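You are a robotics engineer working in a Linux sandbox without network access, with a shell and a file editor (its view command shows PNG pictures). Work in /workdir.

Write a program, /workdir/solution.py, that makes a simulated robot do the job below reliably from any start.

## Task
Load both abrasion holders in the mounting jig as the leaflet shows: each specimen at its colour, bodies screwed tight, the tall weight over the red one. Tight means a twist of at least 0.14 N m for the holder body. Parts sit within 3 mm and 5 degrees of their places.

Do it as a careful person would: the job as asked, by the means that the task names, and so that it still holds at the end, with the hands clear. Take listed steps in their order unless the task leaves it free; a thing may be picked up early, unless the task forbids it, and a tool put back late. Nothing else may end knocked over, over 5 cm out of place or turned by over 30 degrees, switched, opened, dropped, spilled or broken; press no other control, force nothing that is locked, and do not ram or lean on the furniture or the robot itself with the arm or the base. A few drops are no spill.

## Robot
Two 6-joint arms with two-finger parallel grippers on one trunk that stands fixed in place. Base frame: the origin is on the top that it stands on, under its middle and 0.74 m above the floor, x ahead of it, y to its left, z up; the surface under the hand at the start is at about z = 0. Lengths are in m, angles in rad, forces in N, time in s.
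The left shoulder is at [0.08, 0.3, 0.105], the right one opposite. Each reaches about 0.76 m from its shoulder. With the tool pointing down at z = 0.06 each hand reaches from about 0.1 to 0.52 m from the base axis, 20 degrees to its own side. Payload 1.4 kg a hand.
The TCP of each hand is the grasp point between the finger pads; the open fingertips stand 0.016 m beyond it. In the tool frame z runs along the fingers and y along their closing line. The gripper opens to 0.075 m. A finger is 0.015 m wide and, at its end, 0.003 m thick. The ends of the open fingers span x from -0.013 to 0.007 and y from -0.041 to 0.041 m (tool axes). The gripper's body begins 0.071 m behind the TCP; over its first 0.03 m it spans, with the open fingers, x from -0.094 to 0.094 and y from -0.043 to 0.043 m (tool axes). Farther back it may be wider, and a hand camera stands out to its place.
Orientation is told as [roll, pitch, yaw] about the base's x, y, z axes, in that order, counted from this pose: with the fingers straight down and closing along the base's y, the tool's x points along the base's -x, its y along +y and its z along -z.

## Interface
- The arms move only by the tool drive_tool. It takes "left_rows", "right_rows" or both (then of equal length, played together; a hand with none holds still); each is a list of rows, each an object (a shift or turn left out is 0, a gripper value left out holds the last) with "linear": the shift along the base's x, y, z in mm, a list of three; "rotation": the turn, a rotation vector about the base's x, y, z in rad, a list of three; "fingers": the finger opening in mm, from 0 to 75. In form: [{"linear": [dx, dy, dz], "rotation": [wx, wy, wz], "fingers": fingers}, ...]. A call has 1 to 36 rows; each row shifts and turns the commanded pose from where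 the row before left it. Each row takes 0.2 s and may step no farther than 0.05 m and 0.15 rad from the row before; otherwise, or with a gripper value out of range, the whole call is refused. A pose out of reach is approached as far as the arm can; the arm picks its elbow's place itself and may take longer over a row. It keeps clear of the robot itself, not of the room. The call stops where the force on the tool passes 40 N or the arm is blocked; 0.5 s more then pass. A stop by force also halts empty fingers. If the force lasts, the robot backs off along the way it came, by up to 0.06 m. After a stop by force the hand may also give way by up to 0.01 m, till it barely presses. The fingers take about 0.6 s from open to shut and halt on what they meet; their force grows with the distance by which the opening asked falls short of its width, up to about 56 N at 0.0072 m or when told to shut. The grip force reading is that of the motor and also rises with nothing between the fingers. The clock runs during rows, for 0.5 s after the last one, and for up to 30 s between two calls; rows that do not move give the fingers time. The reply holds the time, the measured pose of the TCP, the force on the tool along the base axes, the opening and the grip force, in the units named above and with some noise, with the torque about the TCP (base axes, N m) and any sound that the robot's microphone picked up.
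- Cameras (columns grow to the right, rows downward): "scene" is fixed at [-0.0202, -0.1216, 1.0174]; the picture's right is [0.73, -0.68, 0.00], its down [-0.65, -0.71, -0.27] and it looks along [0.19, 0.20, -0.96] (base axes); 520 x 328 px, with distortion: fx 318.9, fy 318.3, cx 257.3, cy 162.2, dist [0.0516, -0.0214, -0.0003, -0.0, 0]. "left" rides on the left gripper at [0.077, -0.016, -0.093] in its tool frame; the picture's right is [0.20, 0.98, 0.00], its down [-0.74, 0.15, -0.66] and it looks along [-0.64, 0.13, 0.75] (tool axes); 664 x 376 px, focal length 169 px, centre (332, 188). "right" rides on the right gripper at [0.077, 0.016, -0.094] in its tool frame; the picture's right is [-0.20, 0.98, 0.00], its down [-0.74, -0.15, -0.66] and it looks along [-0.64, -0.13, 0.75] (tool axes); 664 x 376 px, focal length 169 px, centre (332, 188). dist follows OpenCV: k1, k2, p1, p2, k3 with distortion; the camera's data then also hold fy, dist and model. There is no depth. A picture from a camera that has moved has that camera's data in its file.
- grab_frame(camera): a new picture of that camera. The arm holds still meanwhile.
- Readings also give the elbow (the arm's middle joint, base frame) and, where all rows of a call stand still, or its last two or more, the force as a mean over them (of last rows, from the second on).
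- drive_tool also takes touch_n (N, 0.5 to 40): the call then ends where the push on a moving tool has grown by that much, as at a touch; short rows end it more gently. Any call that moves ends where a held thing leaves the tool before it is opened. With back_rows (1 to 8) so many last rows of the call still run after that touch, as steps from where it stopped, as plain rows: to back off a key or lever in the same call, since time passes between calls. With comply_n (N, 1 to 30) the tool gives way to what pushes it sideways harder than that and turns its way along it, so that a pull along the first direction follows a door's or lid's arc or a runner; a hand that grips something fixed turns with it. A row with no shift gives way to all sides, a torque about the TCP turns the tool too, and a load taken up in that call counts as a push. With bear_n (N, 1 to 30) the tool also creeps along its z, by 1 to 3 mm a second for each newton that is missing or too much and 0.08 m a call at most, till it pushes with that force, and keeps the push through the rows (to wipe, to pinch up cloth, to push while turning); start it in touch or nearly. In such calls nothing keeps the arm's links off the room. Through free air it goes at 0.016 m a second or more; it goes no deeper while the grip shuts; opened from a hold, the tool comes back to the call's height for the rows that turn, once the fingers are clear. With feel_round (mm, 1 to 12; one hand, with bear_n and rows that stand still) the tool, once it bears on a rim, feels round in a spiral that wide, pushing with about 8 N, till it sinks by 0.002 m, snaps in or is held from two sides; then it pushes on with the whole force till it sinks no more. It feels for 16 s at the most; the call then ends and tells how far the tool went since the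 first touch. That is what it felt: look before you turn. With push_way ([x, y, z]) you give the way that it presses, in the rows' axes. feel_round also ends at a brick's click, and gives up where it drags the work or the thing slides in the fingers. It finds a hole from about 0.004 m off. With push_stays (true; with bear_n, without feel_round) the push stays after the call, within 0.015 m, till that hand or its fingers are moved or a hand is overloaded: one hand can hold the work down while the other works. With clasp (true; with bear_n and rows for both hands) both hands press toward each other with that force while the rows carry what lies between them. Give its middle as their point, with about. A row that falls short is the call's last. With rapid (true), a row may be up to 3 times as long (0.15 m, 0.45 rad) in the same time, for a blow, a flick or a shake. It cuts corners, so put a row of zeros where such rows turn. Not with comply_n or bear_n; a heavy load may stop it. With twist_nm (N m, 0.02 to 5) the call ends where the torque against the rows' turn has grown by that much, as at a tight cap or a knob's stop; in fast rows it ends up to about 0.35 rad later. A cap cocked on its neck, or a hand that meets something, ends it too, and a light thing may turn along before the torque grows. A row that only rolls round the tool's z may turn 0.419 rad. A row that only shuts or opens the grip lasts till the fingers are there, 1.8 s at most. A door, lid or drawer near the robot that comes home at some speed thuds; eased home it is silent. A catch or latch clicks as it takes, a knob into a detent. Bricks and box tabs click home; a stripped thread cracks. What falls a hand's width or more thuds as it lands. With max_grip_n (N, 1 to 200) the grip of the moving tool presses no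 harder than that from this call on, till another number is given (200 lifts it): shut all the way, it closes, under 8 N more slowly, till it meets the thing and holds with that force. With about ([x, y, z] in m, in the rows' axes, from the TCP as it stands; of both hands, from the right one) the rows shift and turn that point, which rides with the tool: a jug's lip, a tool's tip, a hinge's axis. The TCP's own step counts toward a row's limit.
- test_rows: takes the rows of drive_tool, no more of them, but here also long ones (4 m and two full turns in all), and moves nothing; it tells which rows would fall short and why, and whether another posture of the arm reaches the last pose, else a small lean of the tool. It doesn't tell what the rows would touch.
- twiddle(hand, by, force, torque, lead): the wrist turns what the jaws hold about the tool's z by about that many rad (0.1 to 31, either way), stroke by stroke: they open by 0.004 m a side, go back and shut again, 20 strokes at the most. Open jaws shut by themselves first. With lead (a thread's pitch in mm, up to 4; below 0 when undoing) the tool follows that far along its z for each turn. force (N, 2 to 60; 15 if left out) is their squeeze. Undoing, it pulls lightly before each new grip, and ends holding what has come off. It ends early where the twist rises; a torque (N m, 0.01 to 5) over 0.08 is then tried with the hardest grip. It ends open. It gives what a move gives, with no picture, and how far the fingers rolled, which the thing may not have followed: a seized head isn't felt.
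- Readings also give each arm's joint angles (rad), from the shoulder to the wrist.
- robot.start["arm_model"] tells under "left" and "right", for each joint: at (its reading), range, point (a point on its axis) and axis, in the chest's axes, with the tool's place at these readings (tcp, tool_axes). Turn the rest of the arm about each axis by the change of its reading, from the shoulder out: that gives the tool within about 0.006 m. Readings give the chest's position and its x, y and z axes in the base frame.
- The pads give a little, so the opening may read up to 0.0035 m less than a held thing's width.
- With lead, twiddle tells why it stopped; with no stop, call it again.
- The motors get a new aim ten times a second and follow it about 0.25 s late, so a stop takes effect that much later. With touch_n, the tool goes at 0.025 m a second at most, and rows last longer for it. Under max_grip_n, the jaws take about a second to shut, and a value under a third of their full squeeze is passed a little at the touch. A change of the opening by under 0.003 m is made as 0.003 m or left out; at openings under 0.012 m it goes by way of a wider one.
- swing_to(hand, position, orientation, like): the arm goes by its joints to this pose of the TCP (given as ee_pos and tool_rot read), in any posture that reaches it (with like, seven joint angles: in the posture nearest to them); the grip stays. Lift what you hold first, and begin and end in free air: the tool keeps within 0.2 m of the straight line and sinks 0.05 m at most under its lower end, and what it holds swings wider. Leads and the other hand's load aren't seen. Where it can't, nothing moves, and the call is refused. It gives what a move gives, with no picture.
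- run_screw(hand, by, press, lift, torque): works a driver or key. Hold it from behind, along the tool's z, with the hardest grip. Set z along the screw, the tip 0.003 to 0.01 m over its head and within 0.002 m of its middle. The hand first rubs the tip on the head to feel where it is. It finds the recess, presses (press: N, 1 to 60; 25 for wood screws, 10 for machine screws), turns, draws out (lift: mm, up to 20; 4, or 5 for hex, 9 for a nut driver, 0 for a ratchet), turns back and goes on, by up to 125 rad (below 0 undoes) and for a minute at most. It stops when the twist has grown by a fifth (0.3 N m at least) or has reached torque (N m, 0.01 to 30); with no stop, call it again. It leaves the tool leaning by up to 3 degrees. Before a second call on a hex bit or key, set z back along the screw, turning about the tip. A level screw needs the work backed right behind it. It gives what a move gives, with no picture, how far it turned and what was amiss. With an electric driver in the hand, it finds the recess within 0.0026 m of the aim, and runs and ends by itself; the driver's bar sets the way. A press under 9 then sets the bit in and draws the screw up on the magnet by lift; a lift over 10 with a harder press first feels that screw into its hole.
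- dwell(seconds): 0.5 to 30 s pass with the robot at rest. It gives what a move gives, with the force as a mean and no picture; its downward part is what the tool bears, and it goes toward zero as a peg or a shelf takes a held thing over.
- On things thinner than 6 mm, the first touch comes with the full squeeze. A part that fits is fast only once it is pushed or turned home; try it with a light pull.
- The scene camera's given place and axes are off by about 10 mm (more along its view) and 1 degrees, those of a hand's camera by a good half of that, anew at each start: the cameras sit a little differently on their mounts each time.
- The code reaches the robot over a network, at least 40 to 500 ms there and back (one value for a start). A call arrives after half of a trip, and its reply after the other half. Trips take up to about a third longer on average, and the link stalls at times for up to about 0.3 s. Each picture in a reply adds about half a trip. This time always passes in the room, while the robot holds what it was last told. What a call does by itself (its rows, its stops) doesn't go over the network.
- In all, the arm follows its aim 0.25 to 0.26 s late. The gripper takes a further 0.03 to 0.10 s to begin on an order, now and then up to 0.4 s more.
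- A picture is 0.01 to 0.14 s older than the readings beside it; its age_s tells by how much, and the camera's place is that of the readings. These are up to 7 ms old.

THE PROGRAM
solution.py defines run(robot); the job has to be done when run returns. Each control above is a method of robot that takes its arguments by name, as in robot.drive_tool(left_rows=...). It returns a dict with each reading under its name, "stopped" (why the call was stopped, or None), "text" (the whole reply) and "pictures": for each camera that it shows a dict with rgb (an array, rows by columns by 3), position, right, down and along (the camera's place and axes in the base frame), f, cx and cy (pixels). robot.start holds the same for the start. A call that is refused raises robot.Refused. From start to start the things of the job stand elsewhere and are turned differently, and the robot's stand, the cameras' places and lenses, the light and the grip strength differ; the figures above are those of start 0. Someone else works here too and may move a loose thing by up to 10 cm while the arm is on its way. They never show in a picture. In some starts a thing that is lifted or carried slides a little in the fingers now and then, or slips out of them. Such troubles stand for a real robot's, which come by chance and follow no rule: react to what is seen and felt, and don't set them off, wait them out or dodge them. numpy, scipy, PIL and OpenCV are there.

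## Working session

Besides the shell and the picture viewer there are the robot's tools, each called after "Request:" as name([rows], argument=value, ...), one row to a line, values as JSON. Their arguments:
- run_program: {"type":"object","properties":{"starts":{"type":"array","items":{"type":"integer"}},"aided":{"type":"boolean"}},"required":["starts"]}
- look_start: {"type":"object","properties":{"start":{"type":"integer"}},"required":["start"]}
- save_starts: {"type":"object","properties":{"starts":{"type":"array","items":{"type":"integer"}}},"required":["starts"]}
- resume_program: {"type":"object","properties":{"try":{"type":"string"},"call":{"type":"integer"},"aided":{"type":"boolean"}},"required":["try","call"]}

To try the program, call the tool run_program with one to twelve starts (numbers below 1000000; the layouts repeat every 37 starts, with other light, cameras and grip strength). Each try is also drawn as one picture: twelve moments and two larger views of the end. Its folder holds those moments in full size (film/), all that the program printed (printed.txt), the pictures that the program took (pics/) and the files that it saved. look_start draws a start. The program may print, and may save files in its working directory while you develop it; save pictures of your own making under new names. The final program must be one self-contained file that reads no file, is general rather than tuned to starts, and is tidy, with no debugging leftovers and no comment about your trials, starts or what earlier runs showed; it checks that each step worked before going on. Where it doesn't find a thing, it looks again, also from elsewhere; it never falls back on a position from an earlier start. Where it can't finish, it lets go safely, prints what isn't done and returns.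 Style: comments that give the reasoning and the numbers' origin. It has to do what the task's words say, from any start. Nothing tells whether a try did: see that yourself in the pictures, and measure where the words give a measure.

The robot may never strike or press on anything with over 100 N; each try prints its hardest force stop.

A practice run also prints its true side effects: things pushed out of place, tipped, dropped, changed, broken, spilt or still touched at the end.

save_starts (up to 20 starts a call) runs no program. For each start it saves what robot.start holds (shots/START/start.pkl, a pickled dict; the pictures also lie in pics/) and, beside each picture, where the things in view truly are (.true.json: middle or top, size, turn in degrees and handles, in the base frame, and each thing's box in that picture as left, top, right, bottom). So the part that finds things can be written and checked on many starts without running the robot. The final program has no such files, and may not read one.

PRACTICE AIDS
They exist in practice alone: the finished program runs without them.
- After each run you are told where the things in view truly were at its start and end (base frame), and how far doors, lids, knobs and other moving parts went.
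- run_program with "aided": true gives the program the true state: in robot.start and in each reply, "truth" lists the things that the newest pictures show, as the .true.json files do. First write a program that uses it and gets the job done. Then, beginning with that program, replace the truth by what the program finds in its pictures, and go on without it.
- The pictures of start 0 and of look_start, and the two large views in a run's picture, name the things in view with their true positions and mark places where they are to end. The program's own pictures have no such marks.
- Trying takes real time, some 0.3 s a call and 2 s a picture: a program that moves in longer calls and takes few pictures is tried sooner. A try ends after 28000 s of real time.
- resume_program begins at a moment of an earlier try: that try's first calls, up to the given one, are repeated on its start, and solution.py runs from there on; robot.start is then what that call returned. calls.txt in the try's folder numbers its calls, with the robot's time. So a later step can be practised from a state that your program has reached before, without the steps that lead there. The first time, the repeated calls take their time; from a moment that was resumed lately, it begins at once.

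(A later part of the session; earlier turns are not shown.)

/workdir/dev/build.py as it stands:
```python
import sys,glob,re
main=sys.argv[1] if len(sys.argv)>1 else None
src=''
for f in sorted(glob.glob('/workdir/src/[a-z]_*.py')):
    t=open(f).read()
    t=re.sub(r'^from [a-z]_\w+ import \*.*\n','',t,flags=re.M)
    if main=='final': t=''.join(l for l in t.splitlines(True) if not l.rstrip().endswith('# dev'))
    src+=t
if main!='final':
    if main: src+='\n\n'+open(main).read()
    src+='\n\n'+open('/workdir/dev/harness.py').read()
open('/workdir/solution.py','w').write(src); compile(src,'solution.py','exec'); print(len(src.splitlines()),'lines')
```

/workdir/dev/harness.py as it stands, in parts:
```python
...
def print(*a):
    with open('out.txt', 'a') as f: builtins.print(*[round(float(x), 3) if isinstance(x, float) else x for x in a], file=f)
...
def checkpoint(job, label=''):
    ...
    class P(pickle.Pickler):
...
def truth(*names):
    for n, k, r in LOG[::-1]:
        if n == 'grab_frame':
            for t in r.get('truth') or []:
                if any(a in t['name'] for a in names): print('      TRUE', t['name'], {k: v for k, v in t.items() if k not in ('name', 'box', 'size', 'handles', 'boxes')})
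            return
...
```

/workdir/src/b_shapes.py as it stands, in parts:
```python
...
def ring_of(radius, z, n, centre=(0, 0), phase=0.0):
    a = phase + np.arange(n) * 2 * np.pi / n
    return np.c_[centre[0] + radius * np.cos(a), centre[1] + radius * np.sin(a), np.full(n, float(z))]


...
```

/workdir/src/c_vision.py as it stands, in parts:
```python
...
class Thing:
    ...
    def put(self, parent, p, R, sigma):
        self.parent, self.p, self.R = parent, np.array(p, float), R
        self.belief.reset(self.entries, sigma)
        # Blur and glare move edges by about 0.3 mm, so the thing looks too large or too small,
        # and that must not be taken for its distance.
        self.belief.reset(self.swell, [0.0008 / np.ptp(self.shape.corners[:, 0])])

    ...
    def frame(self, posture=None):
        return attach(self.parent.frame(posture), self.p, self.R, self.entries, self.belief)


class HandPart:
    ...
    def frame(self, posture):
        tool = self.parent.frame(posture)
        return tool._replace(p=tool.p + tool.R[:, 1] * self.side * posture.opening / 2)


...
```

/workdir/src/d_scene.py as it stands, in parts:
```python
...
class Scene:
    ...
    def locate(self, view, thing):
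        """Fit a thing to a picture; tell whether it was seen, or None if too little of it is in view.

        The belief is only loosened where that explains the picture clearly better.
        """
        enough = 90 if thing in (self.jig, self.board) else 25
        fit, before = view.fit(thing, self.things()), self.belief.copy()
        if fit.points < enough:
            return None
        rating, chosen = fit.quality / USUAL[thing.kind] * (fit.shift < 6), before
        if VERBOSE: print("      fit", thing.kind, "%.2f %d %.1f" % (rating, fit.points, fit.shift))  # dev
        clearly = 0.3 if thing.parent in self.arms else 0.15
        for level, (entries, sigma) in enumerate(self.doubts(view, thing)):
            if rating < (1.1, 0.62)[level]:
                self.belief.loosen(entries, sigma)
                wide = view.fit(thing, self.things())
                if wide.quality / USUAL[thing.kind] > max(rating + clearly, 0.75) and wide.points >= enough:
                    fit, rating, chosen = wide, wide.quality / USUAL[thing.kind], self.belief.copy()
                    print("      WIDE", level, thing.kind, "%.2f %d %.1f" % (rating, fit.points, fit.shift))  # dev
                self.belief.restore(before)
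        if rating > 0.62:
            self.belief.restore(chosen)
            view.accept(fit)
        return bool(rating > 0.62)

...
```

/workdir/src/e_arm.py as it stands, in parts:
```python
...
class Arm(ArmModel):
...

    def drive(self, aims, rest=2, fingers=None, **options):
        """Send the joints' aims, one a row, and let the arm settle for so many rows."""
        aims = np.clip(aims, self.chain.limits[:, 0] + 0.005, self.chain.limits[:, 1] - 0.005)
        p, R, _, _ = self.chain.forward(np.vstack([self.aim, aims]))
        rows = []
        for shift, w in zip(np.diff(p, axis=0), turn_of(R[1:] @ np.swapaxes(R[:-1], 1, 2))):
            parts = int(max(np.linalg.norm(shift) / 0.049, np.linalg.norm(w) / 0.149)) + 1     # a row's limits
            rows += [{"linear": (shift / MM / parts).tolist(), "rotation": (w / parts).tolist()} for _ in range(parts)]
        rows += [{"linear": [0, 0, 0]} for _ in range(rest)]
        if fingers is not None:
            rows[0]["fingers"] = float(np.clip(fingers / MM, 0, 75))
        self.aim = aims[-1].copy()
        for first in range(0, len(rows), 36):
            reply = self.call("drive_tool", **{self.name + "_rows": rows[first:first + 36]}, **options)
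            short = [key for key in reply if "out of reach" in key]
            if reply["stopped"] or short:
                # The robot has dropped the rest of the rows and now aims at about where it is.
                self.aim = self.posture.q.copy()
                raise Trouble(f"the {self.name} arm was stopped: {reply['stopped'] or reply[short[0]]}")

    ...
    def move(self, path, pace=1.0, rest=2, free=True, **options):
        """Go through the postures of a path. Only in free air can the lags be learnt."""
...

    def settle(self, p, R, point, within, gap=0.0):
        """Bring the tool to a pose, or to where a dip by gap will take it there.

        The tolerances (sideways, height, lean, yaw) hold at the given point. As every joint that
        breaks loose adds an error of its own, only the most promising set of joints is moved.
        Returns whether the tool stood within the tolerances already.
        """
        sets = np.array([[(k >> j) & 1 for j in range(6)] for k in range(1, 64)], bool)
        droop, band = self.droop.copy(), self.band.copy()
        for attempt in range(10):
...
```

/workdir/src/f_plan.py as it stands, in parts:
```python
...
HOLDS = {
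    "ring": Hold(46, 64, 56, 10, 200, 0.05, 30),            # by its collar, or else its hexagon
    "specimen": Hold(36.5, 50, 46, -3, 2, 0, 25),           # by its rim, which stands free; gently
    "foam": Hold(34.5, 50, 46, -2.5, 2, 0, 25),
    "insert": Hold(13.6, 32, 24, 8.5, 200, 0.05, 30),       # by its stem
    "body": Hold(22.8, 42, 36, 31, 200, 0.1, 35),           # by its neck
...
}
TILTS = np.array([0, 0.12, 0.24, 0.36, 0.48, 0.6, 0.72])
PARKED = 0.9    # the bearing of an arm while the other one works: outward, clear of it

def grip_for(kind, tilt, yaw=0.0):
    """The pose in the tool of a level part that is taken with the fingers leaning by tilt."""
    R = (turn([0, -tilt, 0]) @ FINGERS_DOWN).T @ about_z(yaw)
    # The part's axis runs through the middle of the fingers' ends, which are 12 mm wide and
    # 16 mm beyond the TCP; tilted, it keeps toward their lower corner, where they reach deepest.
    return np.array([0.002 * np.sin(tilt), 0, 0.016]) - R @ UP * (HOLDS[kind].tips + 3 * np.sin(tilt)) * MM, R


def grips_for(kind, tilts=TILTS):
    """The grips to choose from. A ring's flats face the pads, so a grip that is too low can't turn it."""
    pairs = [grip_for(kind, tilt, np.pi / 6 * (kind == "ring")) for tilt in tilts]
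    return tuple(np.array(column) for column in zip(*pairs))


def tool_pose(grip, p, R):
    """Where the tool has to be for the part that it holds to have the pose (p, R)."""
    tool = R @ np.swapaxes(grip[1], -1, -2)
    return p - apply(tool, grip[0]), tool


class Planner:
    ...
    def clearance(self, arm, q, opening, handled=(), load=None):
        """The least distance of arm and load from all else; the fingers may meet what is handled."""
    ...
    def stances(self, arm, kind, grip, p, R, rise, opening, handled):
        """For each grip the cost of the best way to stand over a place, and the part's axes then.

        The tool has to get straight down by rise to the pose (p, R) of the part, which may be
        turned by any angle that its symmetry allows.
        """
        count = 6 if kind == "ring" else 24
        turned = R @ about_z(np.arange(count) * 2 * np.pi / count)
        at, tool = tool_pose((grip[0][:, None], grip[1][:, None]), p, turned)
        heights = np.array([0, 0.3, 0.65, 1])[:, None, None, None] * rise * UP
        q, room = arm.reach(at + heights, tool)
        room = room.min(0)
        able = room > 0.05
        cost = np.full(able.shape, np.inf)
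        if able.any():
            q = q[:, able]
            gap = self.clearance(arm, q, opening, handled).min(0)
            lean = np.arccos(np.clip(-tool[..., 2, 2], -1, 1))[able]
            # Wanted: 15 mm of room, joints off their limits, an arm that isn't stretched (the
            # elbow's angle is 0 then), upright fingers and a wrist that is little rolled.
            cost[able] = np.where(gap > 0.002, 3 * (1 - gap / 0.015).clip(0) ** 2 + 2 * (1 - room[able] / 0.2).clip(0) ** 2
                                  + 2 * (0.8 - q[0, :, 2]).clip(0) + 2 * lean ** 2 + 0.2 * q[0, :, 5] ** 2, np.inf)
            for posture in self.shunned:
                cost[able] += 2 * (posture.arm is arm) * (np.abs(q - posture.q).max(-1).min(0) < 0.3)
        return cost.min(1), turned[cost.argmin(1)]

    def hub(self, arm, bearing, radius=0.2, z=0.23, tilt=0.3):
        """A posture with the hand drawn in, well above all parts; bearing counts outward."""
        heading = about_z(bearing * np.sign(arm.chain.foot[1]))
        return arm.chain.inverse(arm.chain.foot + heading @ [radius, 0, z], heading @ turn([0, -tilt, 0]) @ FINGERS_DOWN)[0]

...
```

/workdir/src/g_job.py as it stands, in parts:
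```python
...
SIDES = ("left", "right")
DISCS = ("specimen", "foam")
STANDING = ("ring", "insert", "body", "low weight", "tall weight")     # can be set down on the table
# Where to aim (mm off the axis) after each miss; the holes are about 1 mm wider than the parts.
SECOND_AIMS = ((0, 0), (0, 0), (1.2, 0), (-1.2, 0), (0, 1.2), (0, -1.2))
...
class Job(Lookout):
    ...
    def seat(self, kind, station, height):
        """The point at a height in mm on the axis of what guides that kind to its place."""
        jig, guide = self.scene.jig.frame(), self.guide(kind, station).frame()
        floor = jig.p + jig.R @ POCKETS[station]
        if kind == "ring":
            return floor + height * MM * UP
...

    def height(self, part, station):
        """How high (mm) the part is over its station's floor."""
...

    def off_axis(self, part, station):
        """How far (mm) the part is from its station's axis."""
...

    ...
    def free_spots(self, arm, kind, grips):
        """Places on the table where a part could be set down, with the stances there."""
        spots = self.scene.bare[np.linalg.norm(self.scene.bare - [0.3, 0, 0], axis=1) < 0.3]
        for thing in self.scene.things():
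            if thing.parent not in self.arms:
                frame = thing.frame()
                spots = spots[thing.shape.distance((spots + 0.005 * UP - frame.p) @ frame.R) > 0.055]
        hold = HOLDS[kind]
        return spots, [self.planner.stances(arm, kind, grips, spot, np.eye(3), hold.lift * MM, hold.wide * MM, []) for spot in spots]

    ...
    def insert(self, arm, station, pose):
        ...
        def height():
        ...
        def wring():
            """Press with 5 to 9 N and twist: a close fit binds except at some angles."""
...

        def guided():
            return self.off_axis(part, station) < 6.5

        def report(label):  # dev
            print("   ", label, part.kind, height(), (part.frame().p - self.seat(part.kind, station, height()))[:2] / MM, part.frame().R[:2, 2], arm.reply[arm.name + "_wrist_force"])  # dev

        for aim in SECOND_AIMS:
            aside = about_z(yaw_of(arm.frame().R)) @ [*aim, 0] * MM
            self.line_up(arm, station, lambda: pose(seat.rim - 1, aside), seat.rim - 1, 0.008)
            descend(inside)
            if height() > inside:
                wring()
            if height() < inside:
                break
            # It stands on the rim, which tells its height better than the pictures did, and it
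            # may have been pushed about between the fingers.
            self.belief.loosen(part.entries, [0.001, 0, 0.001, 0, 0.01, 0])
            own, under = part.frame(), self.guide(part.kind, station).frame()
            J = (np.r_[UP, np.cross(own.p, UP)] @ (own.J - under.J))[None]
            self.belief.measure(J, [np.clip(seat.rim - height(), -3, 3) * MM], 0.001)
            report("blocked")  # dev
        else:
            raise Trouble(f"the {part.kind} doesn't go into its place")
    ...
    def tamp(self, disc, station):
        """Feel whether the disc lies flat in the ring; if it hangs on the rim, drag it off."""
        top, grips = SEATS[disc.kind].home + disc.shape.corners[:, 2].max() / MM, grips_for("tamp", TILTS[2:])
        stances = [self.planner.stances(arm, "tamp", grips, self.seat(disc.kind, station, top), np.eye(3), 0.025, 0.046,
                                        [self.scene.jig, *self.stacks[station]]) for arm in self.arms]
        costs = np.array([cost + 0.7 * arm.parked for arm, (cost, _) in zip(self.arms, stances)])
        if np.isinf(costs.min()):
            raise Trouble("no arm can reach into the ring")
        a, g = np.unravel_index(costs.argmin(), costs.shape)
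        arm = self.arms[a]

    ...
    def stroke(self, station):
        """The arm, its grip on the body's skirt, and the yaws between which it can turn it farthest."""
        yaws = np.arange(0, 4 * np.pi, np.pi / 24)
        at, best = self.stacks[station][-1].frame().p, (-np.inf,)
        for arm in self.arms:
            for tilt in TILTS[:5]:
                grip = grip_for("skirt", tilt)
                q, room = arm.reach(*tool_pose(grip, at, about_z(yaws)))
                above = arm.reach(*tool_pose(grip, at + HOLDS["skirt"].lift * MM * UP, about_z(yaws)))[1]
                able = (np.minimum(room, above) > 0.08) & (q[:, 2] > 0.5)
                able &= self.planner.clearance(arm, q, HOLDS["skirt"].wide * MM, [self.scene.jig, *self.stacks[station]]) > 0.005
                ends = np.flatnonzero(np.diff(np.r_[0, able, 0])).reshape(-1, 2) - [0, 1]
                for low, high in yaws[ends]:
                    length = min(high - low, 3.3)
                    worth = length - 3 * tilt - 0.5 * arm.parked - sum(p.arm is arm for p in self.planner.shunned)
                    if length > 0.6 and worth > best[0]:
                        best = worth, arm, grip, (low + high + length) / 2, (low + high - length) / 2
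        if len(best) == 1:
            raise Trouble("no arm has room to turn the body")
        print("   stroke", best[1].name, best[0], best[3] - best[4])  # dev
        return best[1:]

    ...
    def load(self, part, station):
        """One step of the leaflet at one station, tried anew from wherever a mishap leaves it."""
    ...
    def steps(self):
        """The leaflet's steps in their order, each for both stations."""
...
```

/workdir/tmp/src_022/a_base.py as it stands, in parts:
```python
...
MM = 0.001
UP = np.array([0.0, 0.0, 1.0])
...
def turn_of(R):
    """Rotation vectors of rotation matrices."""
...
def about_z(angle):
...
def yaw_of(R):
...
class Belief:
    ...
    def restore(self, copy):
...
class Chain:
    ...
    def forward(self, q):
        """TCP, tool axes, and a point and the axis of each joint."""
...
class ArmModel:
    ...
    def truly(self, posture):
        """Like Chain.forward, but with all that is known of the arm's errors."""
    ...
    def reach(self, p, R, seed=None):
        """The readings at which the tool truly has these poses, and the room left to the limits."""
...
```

```bash
cd /workdir; cp -r src tmp/src_024; python - <<'E'
import re
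def sub(f,a,b,n=1):
    t=open(f).read(); assert t.count(a)==n,(f,a,t.count(a)); open(f,'w').write(t.replace(a,b))
sub('src/c_vision.py',"[0.0008 / np.ptp(self.shape.corners[:, 0])]","[0.0008 / np.ptp(self.shape.corners, axis=0).max()]")
sub('src/d_scene.py',"""            if rating < (1.1, 0.62)[level]:
""","""            # What a spindle mirrors passes for a thinner spindle, so a fit that will do is kept.
            if rating < (0.62 if level or thing.kind == "spindle" else 1.1):
""")
sub('src/e_arm.py',"""    def drive(self, aims, rest=2, fingers=None, **options):
        \"\"\"Send the joints' aims, one a row, and let the arm settle for so many rows.\"\"\"
        aims = np.clip(aims, self.chain.limits[:, 0] + 0.005, self.chain.limits[:, 1] - 0.005)
        p, R, _, _ = self.chain.forward(np.vstack([self.aim, aims]))
        rows = []
        for shift, w in zip(np.diff(p, axis=0), turn_of(R[1:] @ np.swapaxes(R[:-1], 1, 2))):
""","""    def steps(self, aims):
        \"\"\"The tool's shifts and turns from the present aim through these.\"\"\"
        p, R, _, _ = self.chain.forward(np.vstack([self.aim, aims]))
        return zip(np.diff(p, axis=0), turn_of(R[1:] @ np.swapaxes(R[:-1], 1, 2)))

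    def permits(self, aims):
        \"\"\"Ask the robot whether it would go through these postures; it keeps off its own body.\"\"\"
        rows = [{"linear": (shift / MM).tolist(), "rotation": w.tolist()} for shift, w in self.steps(aims)]
        try:
            return "fall short" not in self.robot.test_rows(**{self.name + "_rows": rows})["text"]
        except self.robot.Refused:
            return False

    def drive(self, aims, rest=2, fingers=None, **options):
        \"\"\"Send the joints' aims, one a row, and let the arm settle for so many rows.\"\"\"
        aims = np.clip(aims, self.chain.limits[:, 0] + 0.005, self.chain.limits[:, 1] - 0.005)
        rows = []
        for shift, w in self.steps(aims):
""")
sub('src/f_plan.py',"TILTS = np.array([0, 0.12, 0.24, 0.36, 0.48, 0.6, 0.72])\n","TILTS = np.arange(-3, 7) * 0.12     # positive where the fingers point outward and the camera sinks\n")
sub('src/f_plan.py',"(HOLDS[kind].tips + 3 * np.sin(tilt))","(HOLDS[kind].tips + 3 * abs(np.sin(tilt)))")
sub('src/f_plan.py',"""        cost = np.full(able.shape, np.inf)
        if able.any():
            q = q[:, able]
""","""        cost, hovers = np.full(able.shape, np.inf), q[-1]
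        if able.any():
            q = q[:, able]
""")
sub('src/f_plan.py',"""        return cost.min(1), turned[cost.argmin(1)]
""","""        for g in range(len(cost)) if self.cramped(arm, p) else ():
            for k in np.argsort(cost[g])[:np.isfinite(cost[g]).sum()]:
                # There has to be room for the corrections that the close pictures will ask for.
                about = arm.reach(at[g, k] + ring_of(0.006, -0.004, 5), tool[g, k])[0]
                way = np.linspace([arm.aim, self.hub(arm, 0)], [self.hub(arm, 0), hovers[g, k]], 7, axis=1)[:, 1:]
                if arm.permits(np.vstack([*way, about])):
                    break
                cost[g, k] = np.inf
        return cost.min(1), turned[cost.argmin(1)]

    def cramped(self, arm, place):
        \"\"\"Whether a hand at that place may come near the mast or its own shoulder.\"\"\"
        return np.minimum(*(np.linalg.norm((place - body)[..., :2], axis=-1) for body in (0, arm.chain.foot))) < 0.24
""")
sub('src/f_plan.py',"""            lean = np.arccos(np.clip(-tool[..., 2, 2], -1, 1))[able]
""","""            lean = np.arccos(np.clip(-tool[..., 2, 2], -1, 1))[able]
""")
sub('src/g_job.py',"""        spots = self.scene.bare[np.linalg.norm(self.scene.bare - [0.3, 0, 0], axis=1) < 0.3]
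""","""        spots = self.scene.bare[np.linalg.norm(self.scene.bare - [0.3, 0, 0], axis=1) < 0.35]
        for other in self.arms:
            spots = spots[~self.planner.cramped(other, spots)]
""")
sub('src/g_job.py','grips_for("tamp", TILTS[2:])','grips_for("tamp", TILTS[TILTS > 0.2])')
sub('src/g_job.py','for tilt in TILTS[:5]:','for tilt in TILTS[(TILTS >= 0) & (TILTS < 0.5)]:')
E
grep -n TILTS src/*.py; grep -n "Refused" -B3 -A3 src/e_arm.py | head -40
```

```text
src/f_plan.py:22:TILTS = np.arange(-3, 7) * 0.12     # positive where the fingers point outward and the camera sinks
src/f_plan.py:34:def grips_for(kind, tilts=TILTS):
src/g_job.py:237:        print("  choose", kind, station, self.arms[a].name, total.min(), "take", take[a, g], "tilt", TILTS[g], spot)  # dev
src/g_job.py:439:        top, grips = SEATS[disc.kind].home + disc.shape.corners[:, 2].max() / MM, grips_for("tamp", TILTS[TILTS > 0.2])
src/g_job.py:485:            for tilt in TILTS[(TILTS >= 0) & (TILTS < 0.5)]:
36-    def call(self, control, **arguments):
37-        try:
38-            self.reply = getattr(self.robot, control)(**arguments)
39:        except self.robot.Refused as refusal:
40-            raise Trouble(f"the robot refused {control}: {refusal}") from None
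41-        # The tool's pose is read more steadily than the joints, so these are reckoned from it.
42-        rough = np.array(self.reply[self.name + "_joint angles"])[self.chain.moving]
--
60-        rows = [{"linear": (shift / MM).tolist(), "rotation": w.tolist()} for shift, w in self.steps(aims)]
61-        try:
62-            return "fall short" not in self.robot.test_rows(**{self.name + "_rows": rows})["text"]
63:        except self.robot.Refused:
64-            return False
65-
66-    def drive(self, aims, rest=2, fingers=None, **options):
```

```bash
cd /workdir; python - <<'E'
def sub(f,a,b,n=1):
    t=open(f).read(); assert t.count(a)==n,(f,a,t.count(a)); open(f,'w').write(t.replace(a,b))
sub('src/e_arm.py',"""    def settle(self, p, R, point, within, gap=0.0):
""","""    def sidesteps(self, point, shifts):
        \"\"\"The postures in which base and wrist shift that point sideways while the shoulder presses on.\"\"\"
        _, _, points, axes = self.truly(self.posture)
        J = (np.cross(axes, point - points) * np.array([1, 0, 0, 1, 0, 0])[:, None])[:, :2]
        return self.posture.q + shifts[:, :2] @ np.linalg.pinv(J)

    def settle(self, p, R, point, within, gap=0.0):
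""")
sub('src/g_job.py',"""        def guided():
""","""        def grope():
            \"\"\"Drag it over the rim in a spiral, 2 mm wider with each turn, until it drops in.\"\"\"
            spiral = np.tile(ring_of(1, 0, 10), (3, 1)) * np.linspace(0.8, 6.5, 30)[:, None] * MM
            for q in arm.sidesteps(part.frame().p, spiral):
                if height() > inside:
                    arm.move([np.where([1, 0, 0, 1, 0, 0], q, arm.posture.q)], pace=0.1, rest=1, free=False)
                    report("groped")  # dev

        def guided():
""")
sub('src/g_job.py',"""            if height() > inside:
                wring()
            if height() < inside:
                break
""","""            if height() > inside and part.kind not in SLENDER:
                wring()
            elif height() > inside and any(aim):
                grope()
                aside = part.frame().p - self.seat(part.kind, station, height())
            if height() < inside:
                break
""")
sub('src/g_job.py','''DISCS = ("specimen", "foam")
''','''DISCS = ("specimen", "foam")
SLENDER = ("spindle", "low weight", "tall weight")      # fitted by the spindle's thin shaft
''')
sub('src/g_job.py',"return self.off_axis(part, station) < 6.5","return self.off_axis(part, station) < 8")
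E
cat > tmp/m3.py <<'E'
VERBOSE=True
def run(robot):
    run_name,n,extra=RESUME
    job=restore(run_name,n); S=job.scene
    for arm in job.arms: arm.reply=robot.start
    exec(extra,globals(),locals())
    steps=[(p,s) for p,s in job.plan] if hasattr(job,'plan') else [(p,s) for p,s in old_steps(job)]
    try:
        for part,s in steps[:COUNT]:
            checkpoint(job,(part.kind,s)); job.load(part,s); truth(part.kind.split()[0])
        builtins.print('DONE')
    except Trouble as t:
        builtins.print('GAVE UP',part.kind,s,t)
    checkpoint(job,'end')
def old_steps(job):
    done=[p for st in job.stacks for p in st]; out=[]
    every=list(job.steps())
    for i in range(0,14,2):
        left=[p for p,_ in every[i:i+2] if p not in done]
        free=[s for s in (0,1) if len(job.stacks[s])<=i//2]
        out+=list(zip(left,free))
    return out
E
cat > dev/resume.sh <<'E'
# resume.sh run n count 'extra code'
cd /workdir; (cat tmp/m3.py; echo "RESUME=('$1',$2,'''$4'''); COUNT=$3") > tmp/m4.py; python dev/build.py tmp/m4.py
E
sh dev/resume.sh 024_start9 49 2 ''
```

```text
2066 lines
```

Request:
resume_program(try="024_start9", call=49, aided=true)

```text
start 9: the program ran to its end; ended at 164 s after 100 calls; force stops 0; side effects: none; picture: runs/026_start9/film.png
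truly, at the start (base frame, m): holder ring middle [0.418, 0.109, 0.008], turned -167.0 degrees; blue specimen disc middle [0.3, 0.353, 0.021], turned -85.0 degrees; foam disc middle [0.36, 0.358, 0.022], turned -85.0 degrees; holder insert middle [0.357, -0.187, 0.01], turned -145.0 degrees; holder spindle middle [0.311, 0.232, 0.058], turned -85.0 degrees; low loading weight middle [0.471, -0.007, 0.01], turned -22.0 degrees; holder ring middle [0.029, 0.165, 0.008], turned 37.0 degrees; red specimen disc middle [0.305, 0.293, 0.021], turned -85.0 degrees; foam disc middle [0.365, 0.299, 0.022], turned -85.0 degrees; holder insert middle [0.268, -0.144, 0.01], turned 23.0 degrees; holder spindle middle [0.37, 0.237, 0.058], turned -85.0 degrees; tall loading weight middle [0.429, -0.264, 0.016], turned 98.0 degrees; holder body middle [0.34, -0.271, 0.024], turned -154.0 degrees; specimen board middle [0.335, 0.296, 0.017], turned -85.0 degrees; leaflet middle [0.621, 0.02, 0.133], turned -89.0 degrees
truly, at the end (base frame, m): holder ring middle [0.418, 0.109, 0.008], turned -167.0 degrees; blue specimen disc middle [0.3, 0.353, 0.021], turned -85.0 degrees; foam disc middle [0.36, 0.358, 0.022], turned -85.0 degrees; holder insert middle [0.357, -0.187, 0.01], turned -145.0 degrees; holder spindle middle [0.311, 0.232, 0.058], turned -85.0 degrees; low loading weight middle [0.471, -0.007, 0.01], turned -22.0 degrees; holder ring middle [0.029, 0.165, 0.008], turned 37.0 degrees; red specimen disc middle [0.305, 0.293, 0.021], turned -85.0 degrees; foam disc middle [0.365, 0.299, 0.022], turned -85.0 degrees; holder insert middle [0.268, -0.144, 0.01], turned 23.0 degrees; holder spindle middle [0.37, 0.237, 0.058], turned -85.0 degrees; tall loading weight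 middle [0.429, -0.264, 0.016], turned 98.0 degrees; holder body middle [0.34, -0.271, 0.024], turned -154.0 degrees; holder body middle [0.218, -0.402, 0.024], turned 153.0 degrees; specimen board middle [0.335, 0.296, 0.017], turned -85.0 degrees
GAVE UP ring 0 no arm can take the ring to its place
calls 100 pictures 0 real 52s cpu 2s
```

```bash
cd /workdir; cat runs/026_start9/out.txt | head; python - <<'E'
import pickle,re,collections
st,log=pickle.load(open('runs/026_start9/log.pkl','rb'))
for n,k,r in log[:14]: print(n,r['text'][:260] if isinstance(r,dict) else r)
E
```

```text
== ck 49 ('ring', 0)
ring: no arm can take the ring to its place
ring: no arm can take the ring to its place
ring: no arm can take the ring to its place
ring: no arm can take the ring to its place
ring: no arm can take the ring to its place
ring: no arm can take the ring to its place
ring: no arm can take the ring to its place
ring: no arm can take the ring to its place
== ck 149 end
test_rows left hand would fall short: row 10, 11, 12, 13, 14, 15, 16, 17 (row 10: the arm would meet the other arm; short by 0.058 m and 0.192 rad; no clear posture reaches the last pose from here)
test_rows left hand would fall short: row 9, 10, 11, 12, 13, 14, 15, 16, 17 (row 9: the arm would meet the other arm; short by 0.061 m and 0.471 rad; no clear posture reaches the last pose from here)
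test_rows left hand would fall short: row 10, 11, 12, 13, 14, 15, 16, 17 (row 10: the arm would meet the other arm; short by 0.059 m and 0.175 rad; no clear posture reaches the last pose from here)
test_rows left hand would fall short: row 9, 10, 11, 12, 13, 14, 15, 16, 17 (row 9: the arm would meet the other arm; short by 0.05 m and 0.401 rad; no clear posture reaches the last pose from here)
test_rows left hand would fall short: row 10, 11, 12, 13, 14, 15, 16, 17 (row 10: the arm would meet the other arm; short by 0.058 m and 0.175 rad; no clear posture reaches the last pose from here)
test_rows left hand would fall short: row 9, 10, 11, 12, 13, 14, 15, 16, 17 (row 9: the arm would meet the other arm; short by 0.044 m and 0.349 rad; no clear posture reaches the last pose from here)
test_rows left hand would fall short: row 10, 11, 12, 13, 14, 15, 16, 17 (row 10: the arm would meet the other arm; short by 0.054 m and 0.157 rad; no clear posture reaches the last pose from here)
test_rows left hand would fall short: row 9, 10, 11, 12, 13, 14, 15, 16, 17 (row 9: the arm would meet the other arm; short by 0.035 m and 0.297 rad; no clear posture reaches the last pose from here)
test_rows left hand would fall short: row 10, 11, 12, 13, 14, 15, 16, 17 (row 10: the arm would meet the other arm; short by 0.056 m and 0.157 rad; no clear posture reaches the last pose from here)
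drive_tool clock: 105.4
left_ee_pos: [0.1831, 0.4586, 0.2298]
left_tool_rot: [0.016, -0.297, 0.901]
left_wrist_force: [0.1, -2.0, -2.5]
left_ft_torque: [0.09, 0.0, 0.08]
left_gripper_width: 0.0749
left_finger_force: 0.0
left_joint angles: [-0.897, -0.279, 0.0, 1.623, 1.5
drive_tool clock: 106.9
left_ee_pos: [0.1831, 0.4587, 0.2299]
left_tool_rot: [0.016, -0.297, 0.901]
left_wrist_force: [-0.3, -2.1, -3.3]
left_mean force: [0.11, -2.11, -3.22]
left_ft_torque: [0.09, -0.01, 0.08]
left_gripper_width: 0.0749
left_finger_force: 0.0
left_joint
drive_tool clock: 109.1
left_ee_pos: [0.1831, 0.4587, 0.23]
left_tool_rot: [0.016, -0.297, 0.901]
left_wrist_force: [-0.6, -2.2, -3.3]
left_mean force: [0.22, -1.9, -2.69]
left_ft_torque: [0.08, 0.02, 0.06]
left_gripper_width: 0.0749
left_finger_force: 0.1
left_joint ang
swing_to clock: 110.1
left_ee_pos: [0.1831, 0.4587, 0.23]
left_tool_rot: [0.016, -0.297, 0.901]
left_wrist_force: [-0.6, -1.9, -2.9]
left_ft_torque: [0.05, 0.01, 0.08]
left_gripper_width: 0.0749
left_finger_force: 0.1
left_joint angles: [-0.897, -0.279, 0.0, 1.621, 1.5
test_rows left hand would fall short: row 10, 11, 12, 13, 14, 15, 16, 17 (row 10: the arm would meet the other arm; short by 0.058 m and 0.192 rad; no clear posture reaches the last pose from here)
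```

```bash
cd /workdir; python - <<'E'
def sub(f,a,b,n=1):
    t=open(f).read(); assert t.count(a)==n,(f,a,t.count(a)); open(f,'w').write(t.replace(a,b))
t=open('src/e_arm.py').read()
a=t.index("    def permits(self, aims):"); b=t.index("    def drive(self, aims")
open('src/e_arm.py','w').write(t[:a]+t[b:])
sub('src/f_plan.py',"""                way = np.linspace([arm.aim, self.hub(arm, 0)], [self.hub(arm, 0), hovers[g, k]], 7, axis=1)[:, 1:]
                if arm.permits(np.vstack([*way, about])):
""","""                if self.permitted(arm, np.vstack([np.linspace(self.hub(arm, 0), hovers[g, k], 7)[1:], about])):
""")
sub('src/f_plan.py',"""    def cramped(self, arm, place):
""","""    def permitted(self, arm, path):
        \"\"\"Ask the robot, which keeps off its own body, if the arm may go that way with the other one parked.\"\"\"
        rows = {}
        for each in self.arms:
            hub = self.hub(each, 0 if each is arm else PARKED)
            aims = np.vstack([np.linspace(each.aim, hub, 7)[1:], path if each is arm else [hub] * len(path)])
            rows[each.name + "_rows"] = [{"linear": (shift / MM).tolist(), "rotation": w.tolist()} for shift, w in each.steps(aims)]
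        try:
            return "fall short" not in arm.robot.test_rows(**rows)["text"]
        except arm.robot.Refused:
            return False

    def cramped(self, arm, place):
""")
E
sh dev/resume.sh 024_start9 49 2 ''
```

```text
2069 lines
```

Request:
resume_program(try="024_start9", call=49, aided=true)

```text
start 9: the program ran to its end; ended at 164 s after 100 calls; force stops 0; side effects: none; picture: runs/027_start9/film.png
truly, at the start (base frame, m): holder ring middle [0.418, 0.109, 0.008], turned -167.0 degrees; blue specimen disc middle [0.3, 0.353, 0.021], turned -85.0 degrees; foam disc middle [0.36, 0.358, 0.022], turned -85.0 degrees; holder insert middle [0.357, -0.187, 0.01], turned -145.0 degrees; holder spindle middle [0.311, 0.232, 0.058], turned -85.0 degrees; low loading weight middle [0.471, -0.007, 0.01], turned -22.0 degrees; holder ring middle [0.029, 0.165, 0.008], turned 37.0 degrees; red specimen disc middle [0.305, 0.293, 0.021], turned -85.0 degrees; foam disc middle [0.365, 0.299, 0.022], turned -85.0 degrees; holder insert middle [0.268, -0.144, 0.01], turned 23.0 degrees; holder spindle middle [0.37, 0.237, 0.058], turned -85.0 degrees; tall loading weight middle [0.429, -0.264, 0.016], turned 98.0 degrees; holder body middle [0.34, -0.271, 0.024], turned -154.0 degrees; specimen board middle [0.335, 0.296, 0.017], turned -85.0 degrees; leaflet middle [0.621, 0.02, 0.133], turned -89.0 degrees
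truly, at the end (base frame, m): holder ring middle [0.418, 0.109, 0.008], turned -167.0 degrees; blue specimen disc middle [0.3, 0.353, 0.021], turned -85.0 degrees; foam disc middle [0.36, 0.358, 0.022], turned -85.0 degrees; holder insert middle [0.357, -0.187, 0.01], turned -145.0 degrees; holder spindle middle [0.311, 0.232, 0.058], turned -85.0 degrees; low loading weight middle [0.471, -0.007, 0.01], turned -22.0 degrees; holder ring middle [0.029, 0.165, 0.008], turned 37.0 degrees; red specimen disc middle [0.305, 0.293, 0.021], turned -85.0 degrees; foam disc middle [0.365, 0.299, 0.022], turned -85.0 degrees; holder insert middle [0.268, -0.144, 0.01], turned 23.0 degrees; holder spindle middle [0.37, 0.237, 0.058], turned -85.0 degrees; tall loading weight middle [0.429, -0.264, 0.016], turned 98.0 degrees; holder body middle [0.34, -0.271, 0.024], turned -154.0 degrees; holder body middle [0.218, -0.402, 0.024], turned 153.0 degrees; specimen board middle [0.335, 0.296, 0.017], turned -85.0 degrees
GAVE UP ring 0 no arm can take the ring to its place
calls 100 pictures 0 real 52s cpu 2s
```

```bash
cd /workdir; cat > dev/tests.py <<'E'
import pickle,re,sys
st,log=pickle.load(open('/workdir/runs/%s/log.pkl'%sys.argv[1],'rb'))
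for i,(n,k,r) in enumerate([x for x in log if x[0]=='test_rows'][:int(sys.argv[2])]): print(i,r['text'][:230] if isinstance(r,dict) else r)
E
R=$(ls runs | tail -1); grep -v -e ' fit ' -e settle runs/$R/out.txt | cut -c1-170| head -40; python dev/tests.py $R 12
```

```text
== ck 49 ('ring', 0)
ring: no arm can take the ring to its place
ring: no arm can take the ring to its place
ring: no arm can take the ring to its place
ring: no arm can take the ring to its place
ring: no arm can take the ring to its place
ring: no arm can take the ring to its place
ring: no arm can take the ring to its place
ring: no arm can take the ring to its place
== ck 149 end
0 left hand would fall short: row 12, 13, 14, 15, 16, 17 (row 12: the arm would meet the robot's body; short by 0.028 m and 0.105 rad; no clear posture reaches the last pose from here)
1 left hand would fall short: row 11, 12, 13, 14, 15, 16, 17 (row 11: the arm would meet the robot's body; short by 0.018 m and 0.157 rad; no clear posture reaches the last pose from here)
2 left hand would fall short: row 12, 13, 14, 15, 16, 17 (row 12: the arm would meet the robot's body; short by 0.029 m and 0.105 rad; no clear posture reaches the last pose from here)
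3 left hand would fall short: row 12, 13, 14, 15, 16, 17 (row 12: the arm would meet the robot's body; short by 0.037 m and 0.384 rad; no clear posture reaches the last pose from here)
4 left hand would fall short: row 12, 13, 14, 15, 16, 17 (row 12: the arm would meet the robot's body; short by 0.029 m and 0.087 rad; no clear posture reaches the last pose from here)
5 left hand would fall short: row 12, 13, 14, 15, 16, 17 (row 12: the arm would meet the robot's body; short by 0.037 m and 0.384 rad; no clear posture reaches the last pose from here)
6 left hand would fall short: row 12, 13, 14, 15, 16, 17 (row 12: the arm would meet the robot's body; short by 0.03 m and 0.087 rad; no clear posture reaches the last pose from here)
7 left hand would fall short: row 12, 13, 14, 15, 16, 17 (row 12: the arm would meet the robot's body; short by 0.037 m and 0.367 rad; no clear posture reaches the last pose from here)
8 left hand would fall short: row 12, 13, 14, 15, 16, 17 (row 12: the arm would meet the robot's body; short by 0.031 m and 0.105 rad; no clear posture reaches the last pose from here)
9 left hand would fall short: row 12, 13, 14, 15, 16, 17 (row 12: the arm would meet the robot's body; short by 0.028 m and 0.105 rad; no clear posture reaches the last pose from here)
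10 left hand would fall short: row 11, 12, 13, 14, 15, 16, 17 (row 11: the arm would meet the robot's body; short by 0.018 m and 0.157 rad; no clear posture reaches the last pose from here)
11 left hand would fall short: row 12, 13, 14, 15, 16, 17 (row 12: the arm would meet the robot's body; short by 0.029 m and 0.105 rad; no clear posture reaches the last pose from here)
```

```bash
cd /workdir; ls runs/024_start9 runs/024_start9/film | head -40; python - <<'E'
import cv2,glob
f=sorted(glob.glob('runs/024_start9/film/*'))
im=cv2.imread(f[-1]); print(f[-1],im.shape)
E
```

```text
runs/024_start9:
calls.txt
ck_106.pkl
ck_49.pkl
film
film.png
log.pkl
out.txt
pics
printed.txt
solution.py

runs/024_start9/film:
00_0s.png
01_19s.png
02_31s.png
03_50s.png
04_69s.png
05_86s.png
06_101s.png
07_154s.png
08_182s.png
09_226s.png
10_257s.png
11_293s.png
runs/024_start9/film/11_293s.png (400, 640, 3)
```

View /workdir/runs/024_start9/film.png

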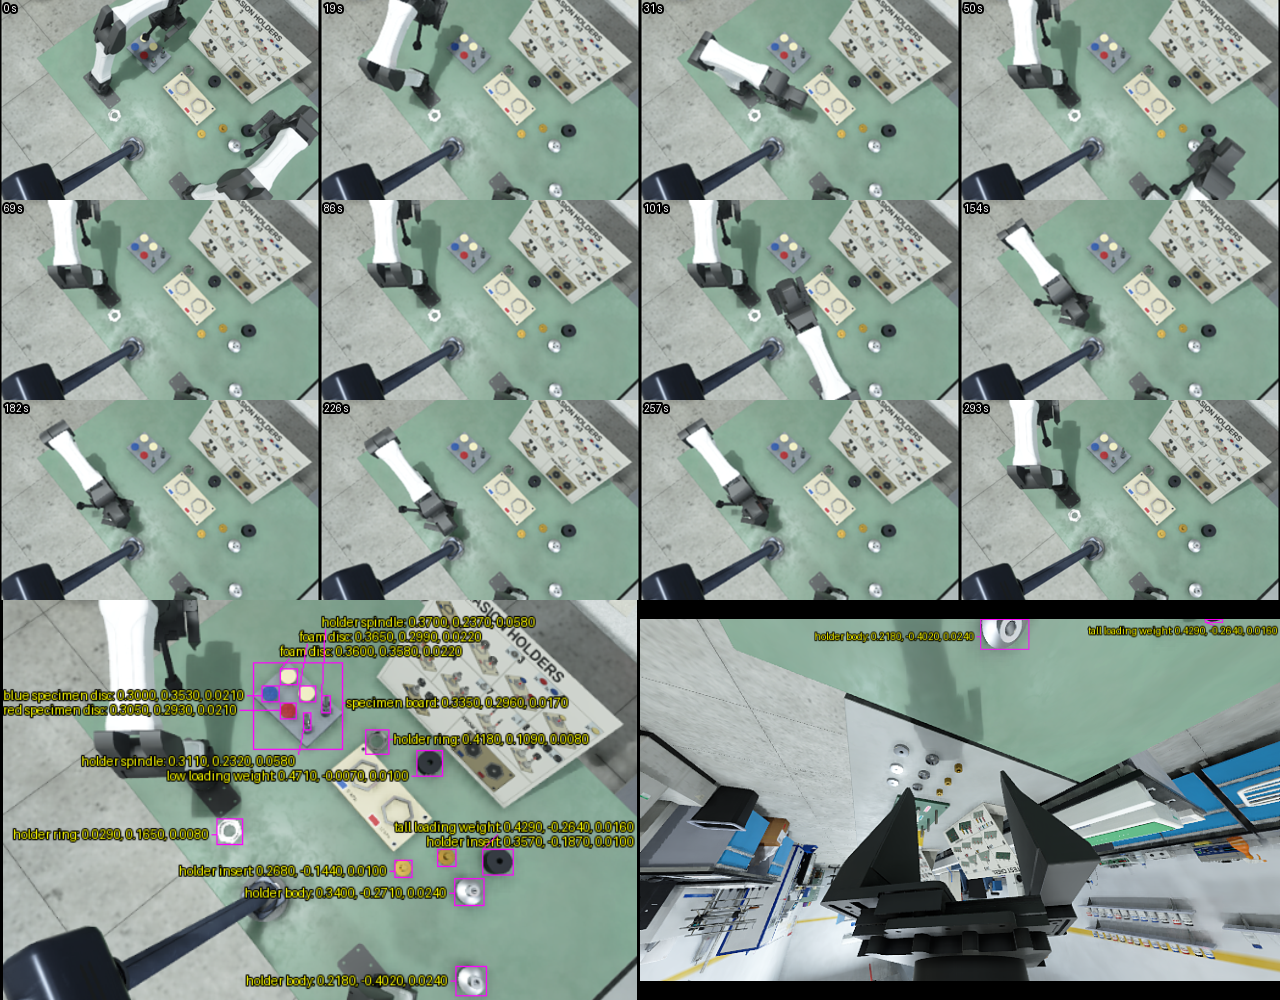

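```bash
cd /workdir; cat > tmp/m5.py <<'E'
def run(robot):
    job=restore(*RES); S=job.scene; P=job.planner; arm=job.arms[0]
    ring=min([p for p in S.loose if p.kind=='ring'],key=lambda p:p.frame().p[0]); f=ring.frame(); print(f.p,yaw_of(f.R))
    out=[]
    for tilt in np.arange(-5,7)*0.12:
        line=''
        for yaw in np.arange(12)*np.pi/6:
            g=grip_for('ring',tilt,np.pi/6); at,tool=tool_pose(g,f.p,f.R@about_z(yaw))
            q,room=arm.reach(at+np.array([0.03,0])[:,None]*UP,tool)
            if room.min()<0.02: line+='     .    '; continue
            gap=P.clearance(arm,q,0.064,[ring]).min()
            ok=P.permitted(arm,np.vstack([np.linspace(P.hub(arm,0),q[0],7)[1:],q[1]]))
            line+=' %s%4d/%4.1f'%('+' if ok else '-',gap*1000,q[1,5]); out.append((q[1],ok))
        print('%5.2f'%tilt,line)
    print(arm.chain.forward(out[len(out)//2][0])[0],out[len(out)//2][0])
RES=('024_start9',49)
E
python dev/build.py tmp/m5.py
```

```text
2062 lines
```

Request:
resume_program(try="024_start9", call=49)

```text
start 9: the program ran to its end; ended at 131 s after 102 calls; force stops 0; side effects: none; picture: runs/028_start9/film.png
truly, at the start (base frame, m): holder ring middle [0.418, 0.109, 0.008], turned -167.0 degrees; blue specimen disc middle [0.3, 0.353, 0.021], turned -85.0 degrees; foam disc middle [0.36, 0.358, 0.022], turned -85.0 degrees; holder insert middle [0.357, -0.187, 0.01], turned -145.0 degrees; holder spindle middle [0.311, 0.232, 0.058], turned -85.0 degrees; low loading weight middle [0.471, -0.007, 0.01], turned -22.0 degrees; holder ring middle [0.029, 0.165, 0.008], turned 37.0 degrees; red specimen disc middle [0.305, 0.293, 0.021], turned -85.0 degrees; foam disc middle [0.365, 0.299, 0.022],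 turned -85.0 degrees; holder insert middle [0.268, -0.144, 0.01], turned 23.0 degrees; holder spindle middle [0.37, 0.237, 0.058], turned -85.0 degrees; tall loading weight middle [0.429, -0.264, 0.016], turned 98.0 degrees; holder body middle [0.34, -0.271, 0.024], turned -154.0 degrees; specimen board middle [0.335, 0.296, 0.017], turned -85.0 degrees; leaflet middle [0.621, 0.02, 0.133], turned -89.0 degrees
truly, at the end (base frame, m): holder ring middle [0.418, 0.109, 0.008], turned -167.0 degrees; blue specimen disc middle [0.3, 0.353, 0.021], turned -85.0 degrees; foam disc middle [0.36, 0.358, 0.022], turned -85.0 degrees; holder insert middle [0.357, -0.187, 0.01], turned -145.0 degrees; holder spindle middle [0.311, 0.232, 0.058], turned -85.0 degrees; low loading weight middle [0.471, -0.007, 0.01], turned -22.0 degrees; holder ring middle [0.029, 0.165, 0.008], turned 37.0 degrees; red specimen disc middle [0.305, 0.293, 0.021], turned -85.0 degrees; foam disc middle [0.365, 0.299, 0.022], turned -85.0 degrees; holder insert middle [0.268, -0.144, 0.01], turned 23.0 degrees; holder spindle middle [0.37, 0.237, 0.058], turned -85.0 degrees; tall loading weight middle [0.429, -0.264, 0.016], turned 98.0 degrees; holder body middle [0.34, -0.271, 0.024], turned -154.0 degrees; holder body middle [0.218, -0.402, 0.024], turned 153.0 degrees; specimen board middle [0.335, 0.296, 0.017], turned -85.0 degrees
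calls 102 pictures 0 real 33s cpu 1s
```

```bash
cd /workdir; R=$(ls runs | tail -1); cat runs/$R/out.txt
```

```text
[0.039 0.163 0.   ] -0.368
-0.60  -   7/ 0.3 -   7/ 0.6 -  -2/ 0.8 - -43/ 1.1 - -82/ 1.5     .     - -35/-1.1 -   4/-0.8 -   7/-0.6 - -19/-0.3 - -64/-0.1 - -27/ 0.1
-0.48  -   8/ 0.4 -   8/ 0.6 -  -4/ 0.9 - -43/ 1.3     .     - -76/-1.8 - -34/-1.3 -   1/-0.9 -   8/-0.6 -  -8/-0.4 - -66/-0.1 - -31/ 0.1
-0.36  -   8/ 0.4 -   8/ 0.7 -  -5/ 1.1 - -44/ 1.5     .         .     - -34/-1.5 -  -1/-1.1 -   8/-0.7 -   2/-0.4 - -47/-0.1 - -24/ 0.1
-0.24  -   8/ 0.5 -   8/ 0.8 -  -5/ 1.2 - -44/ 1.7     .         .     - -35/-1.7 -  -2/-1.2 -   8/-0.8 -  -6/-0.5 - -21/-0.2 +  -8/ 0.2
-0.12  -   9/ 0.5 -   9/ 0.9 -  -5/ 1.4 - -41/ 1.9     .         .     - -34/-1.9 -  -1/-1.3 -   9/-0.9 + -13/-0.5 - -29/-0.2 + -12/ 0.2
 0.00  -   9/ 0.6 -   4/ 1.1 -  -5/ 1.5     .         .         .     - -31/-2.0 -  -1/-1.5 -   6/-1.0 + -18/-0.6 - -43/-0.2 + -22/ 0.2
 0.12  -   9/ 0.7 -   0/ 1.2 -  -4/ 1.7     .         .         .         .     -  -2/-1.6 -   1/-1.1 + -21/-0.7 - -56/-0.2 - -30/ 0.2
 0.24  -   0/ 0.8 -  -1/ 1.3 -  -5/ 1.9     .         .         .         .     -   0/-1.8 -  -2/-1.3 - -21/-0.7 - -67/-0.2 - -35/ 0.3
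 0.36  -  -8/ 0.9 -  -2/ 1.5 -  -5/ 2.0     .         .         .         .     -  -2/-2.0 -  -4/-1.4 - -20/-0.8 - -76/-0.3 - -38/ 0.3
 0.48  - -16/ 1.1 -  -1/ 1.7     .         .         .         .         .         .     -  -5/-1.6 - -17/-1.0 - -82/-0.3 - -40/ 0.4
 0.60  - -23/ 1.2 -  -2/ 1.9     .         .         .         .         .         .     -  -5/-1.8 - -24/-1.1 - -85/-0.3 - -44/ 0.5
 0.72  - -28/ 1.5     .         .         .         .         .         .         .     -  -5/-2.0 - -31/-1.3 - -85/-0.4 - -49/ 0.6
[0.032 0.169 0.027] [ 1.65  -0.144  2.401  1.028  1.511  0.183]
```

```bash
cd /workdir; python - <<'E'
import pickle,numpy as np
L=pickle.load(open('tmp/layouts.pkl','rb'))
print(sorted(L))
for s in sorted(L):
    for t in L[s]['things']:
        c=np.array(t['centre'][:2]); f=np.linalg.norm([c[0]-0.06,abs(c[1])-0.3]); m=np.linalg.norm(c)
        if f<0.2 or m<0.23: print(s,t['name'],c,'foot %.3f mast %.3f'%(f,m))
E
sed -i 's/arm=job.arms\[0\]/arm=job.arms[1]/' tmp/m5.py; python dev/build.py tmp/m5.py
```

```text
[0, 1, 3, 4, 5, 6, 7, 8, 9, 10, 11, 12, 13, 14, 15, 16, 17, 18, 19, 20, 21, 22, 23, 24, 25, 26, 27, 28, 29, 30, 31, 32, 33, 34, 35, 36]
0 holder insert [ 0.186 -0.195] foot 0.164 mast 0.269
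0 holder ring [0.145 0.185] foot 0.143 mast 0.235
0 holder insert [0.144 0.032] foot 0.281 mast 0.148
0 holder body [ 0.17  -0.076] foot 0.250 mast 0.186
1 holder insert [ 0.173 -0.026] foot 0.296 mast 0.175
3 holder ring [0.195 0.186] foot 0.177 mast 0.269
3 holder body [0.153 0.057] foot 0.260 mast 0.163
4 holder insert [ 0.113 -0.18 ] foot 0.131 mast 0.213
4 holder ring [0.229 0.017] foot 0.330 mast 0.230
4 tall loading weight [ 0.2   -0.376] foot 0.159 mast 0.426
5 holder ring [0.179 0.156] foot 0.187 mast 0.237
5 holder body [ 0.211 -0.199] foot 0.182 mast 0.290
6 holder ring [0.066 0.152] foot 0.148 mast 0.166
6 holder insert [0.224 0.005] foot 0.338 mast 0.224
6 holder body [ 0.225 -0.319] foot 0.166 mast 0.390
7 holder ring [ 0.204 -0.211] foot 0.169 mast 0.293
7 holder body [0.199 0.025] foot 0.308 mast 0.201
8 holder ring [0.218 0.227] foot 0.174 mast 0.315
9 holder ring [0.029 0.165] foot 0.139 mast 0.168
10 holder insert [ 0.204 -0.009] foot 0.325 mast 0.204
10 holder ring [0.116 0.17 ] foot 0.142 mast 0.206
10 holder insert [ 0.198 -0.078] foot 0.261 mast 0.213
10 holder body [ 0.219 -0.198] foot 0.189 mast 0.295
11 holder ring [0.106 0.17 ] foot 0.138 mast 0.200
12 holder body [ 0.166 -0.026] foot 0.294 mast 0.168
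13 holder ring [0.191 0.159] foot 0.192 mast 0.249
13 holder insert [ 0.231 -0.327] foot 0.173 mast 0.400
14 holder ring [0.198 0.414] foot 0.179 mast 0.459
14 holder body [ 0.187 -0.028] foot 0.300 mast 0.189
15 low loading weight [ 0.209 -0.078] foot 0.267 mast 0.223
15 holder insert [ 0.124 -0.019] foot 0.288 mast 0.125
15 tall loading weight [ 0.249 -0.268] foot 0.192 mast 0.366
15 holder body [ 0.093 -0.115] foot 0.188 mast 0.148
16 holder insert [ 0.212 -0.073] foot 0.273 mast 0.224
16 holder ring [0.165 0.212] foot 0.137 mast 0.269
17 holder body [ 0.181 -0.137] foot 0.203 mast 0.227
18 holder body [ 0.181 -0.081] foot 0.250 mast 0.198
19 holder ring [0.139 0.116] foot 0.200 mast 0.181
20 holder ring [ 0.159 -0.055] foot 0.264 mast 0.168
20 holder ring [0.219 0.216] foot 0.180 mast 0.308
20 holder body [ 0.207 -0.381] foot 0.168 mast 0.434
20 holder body [ 0.193 -0.223] foot 0.154 mast 0.295
21 holder insert [ 0.091 -0.002] foot 0.300 mast 0.091
21 holder body [0.179 0.066] foot 0.263 mast 0.191
22 holder ring [0.243 0.27 ] foot 0.185 mast 0.363
22 holder insert [ 0.162 -0.135] foot 0.194 mast 0.211
22 holder body [0.185 0.017] foot 0.309 mast 0.186
24 holder ring [0.128 0.131] foot 0.182 mast 0.183
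24 tall loading weight [ 0.104 -0.023] foot 0.280 mast 0.107
25 holder insert [ 0.102 -0.047] foot 0.256 mast 0.112
25 holder body [ 0.237 -0.242] foot 0.186 mast 0.339
26 holder ring [0.21  0.349] foot 0.158 mast 0.407
26 holder ring [0.137 0.136] foot 0.181 mast 0.193
26 tall loading weight [ 0.17  -0.117] foot 0.214 mast 0.206
27 holder ring [ 0.207 -0.008] foot 0.327 mast 0.207
27 holder insert [ 0.255 -0.308] foot 0.195 mast 0.400
28 holder ring [0.16 0.08] foot 0.242 mast 0.179
28 holder insert [ 0.164 -0.046] foot 0.274 mast 0.170
29 holder ring [0.127 0.119] foot 0.193 mast 0.174
29 holder body [ 0.221 -0.353] foot 0.169 mast 0.416
30 holder ring [0.216 0.046] foot 0.298 mast 0.221
30 holder ring [0.199 0.22 ] foot 0.160 mast 0.297
30 holder body [0.127 0.036] foot 0.272 mast 0.132
31 holder ring [0.135 0.188] foot 0.135 mast 0.231
32 holder ring [0.253 0.295] foot 0.193 mast 0.389
32 holder body [0.097 0.091] foot 0.212 mast 0.133
33 holder ring [0.156 0.052] foot 0.266 mast 0.164
33 holder body [ 0.22  -0.315] foot 0.161 mast 0.384
34 holder ring [0.129 0.117] foot 0.196 mast 0.174
34 holder body [ 0.246 -0.345] foot 0.191 mast 0.424
34 holder body [ 0.172 -0.009] foot 0.312 mast 0.172
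35 holder ring [0.101 0.137] foot 0.168 mast 0.170
36 holder ring [0.192 0.084] foot 0.253 mast 0.210
2062 lines
```

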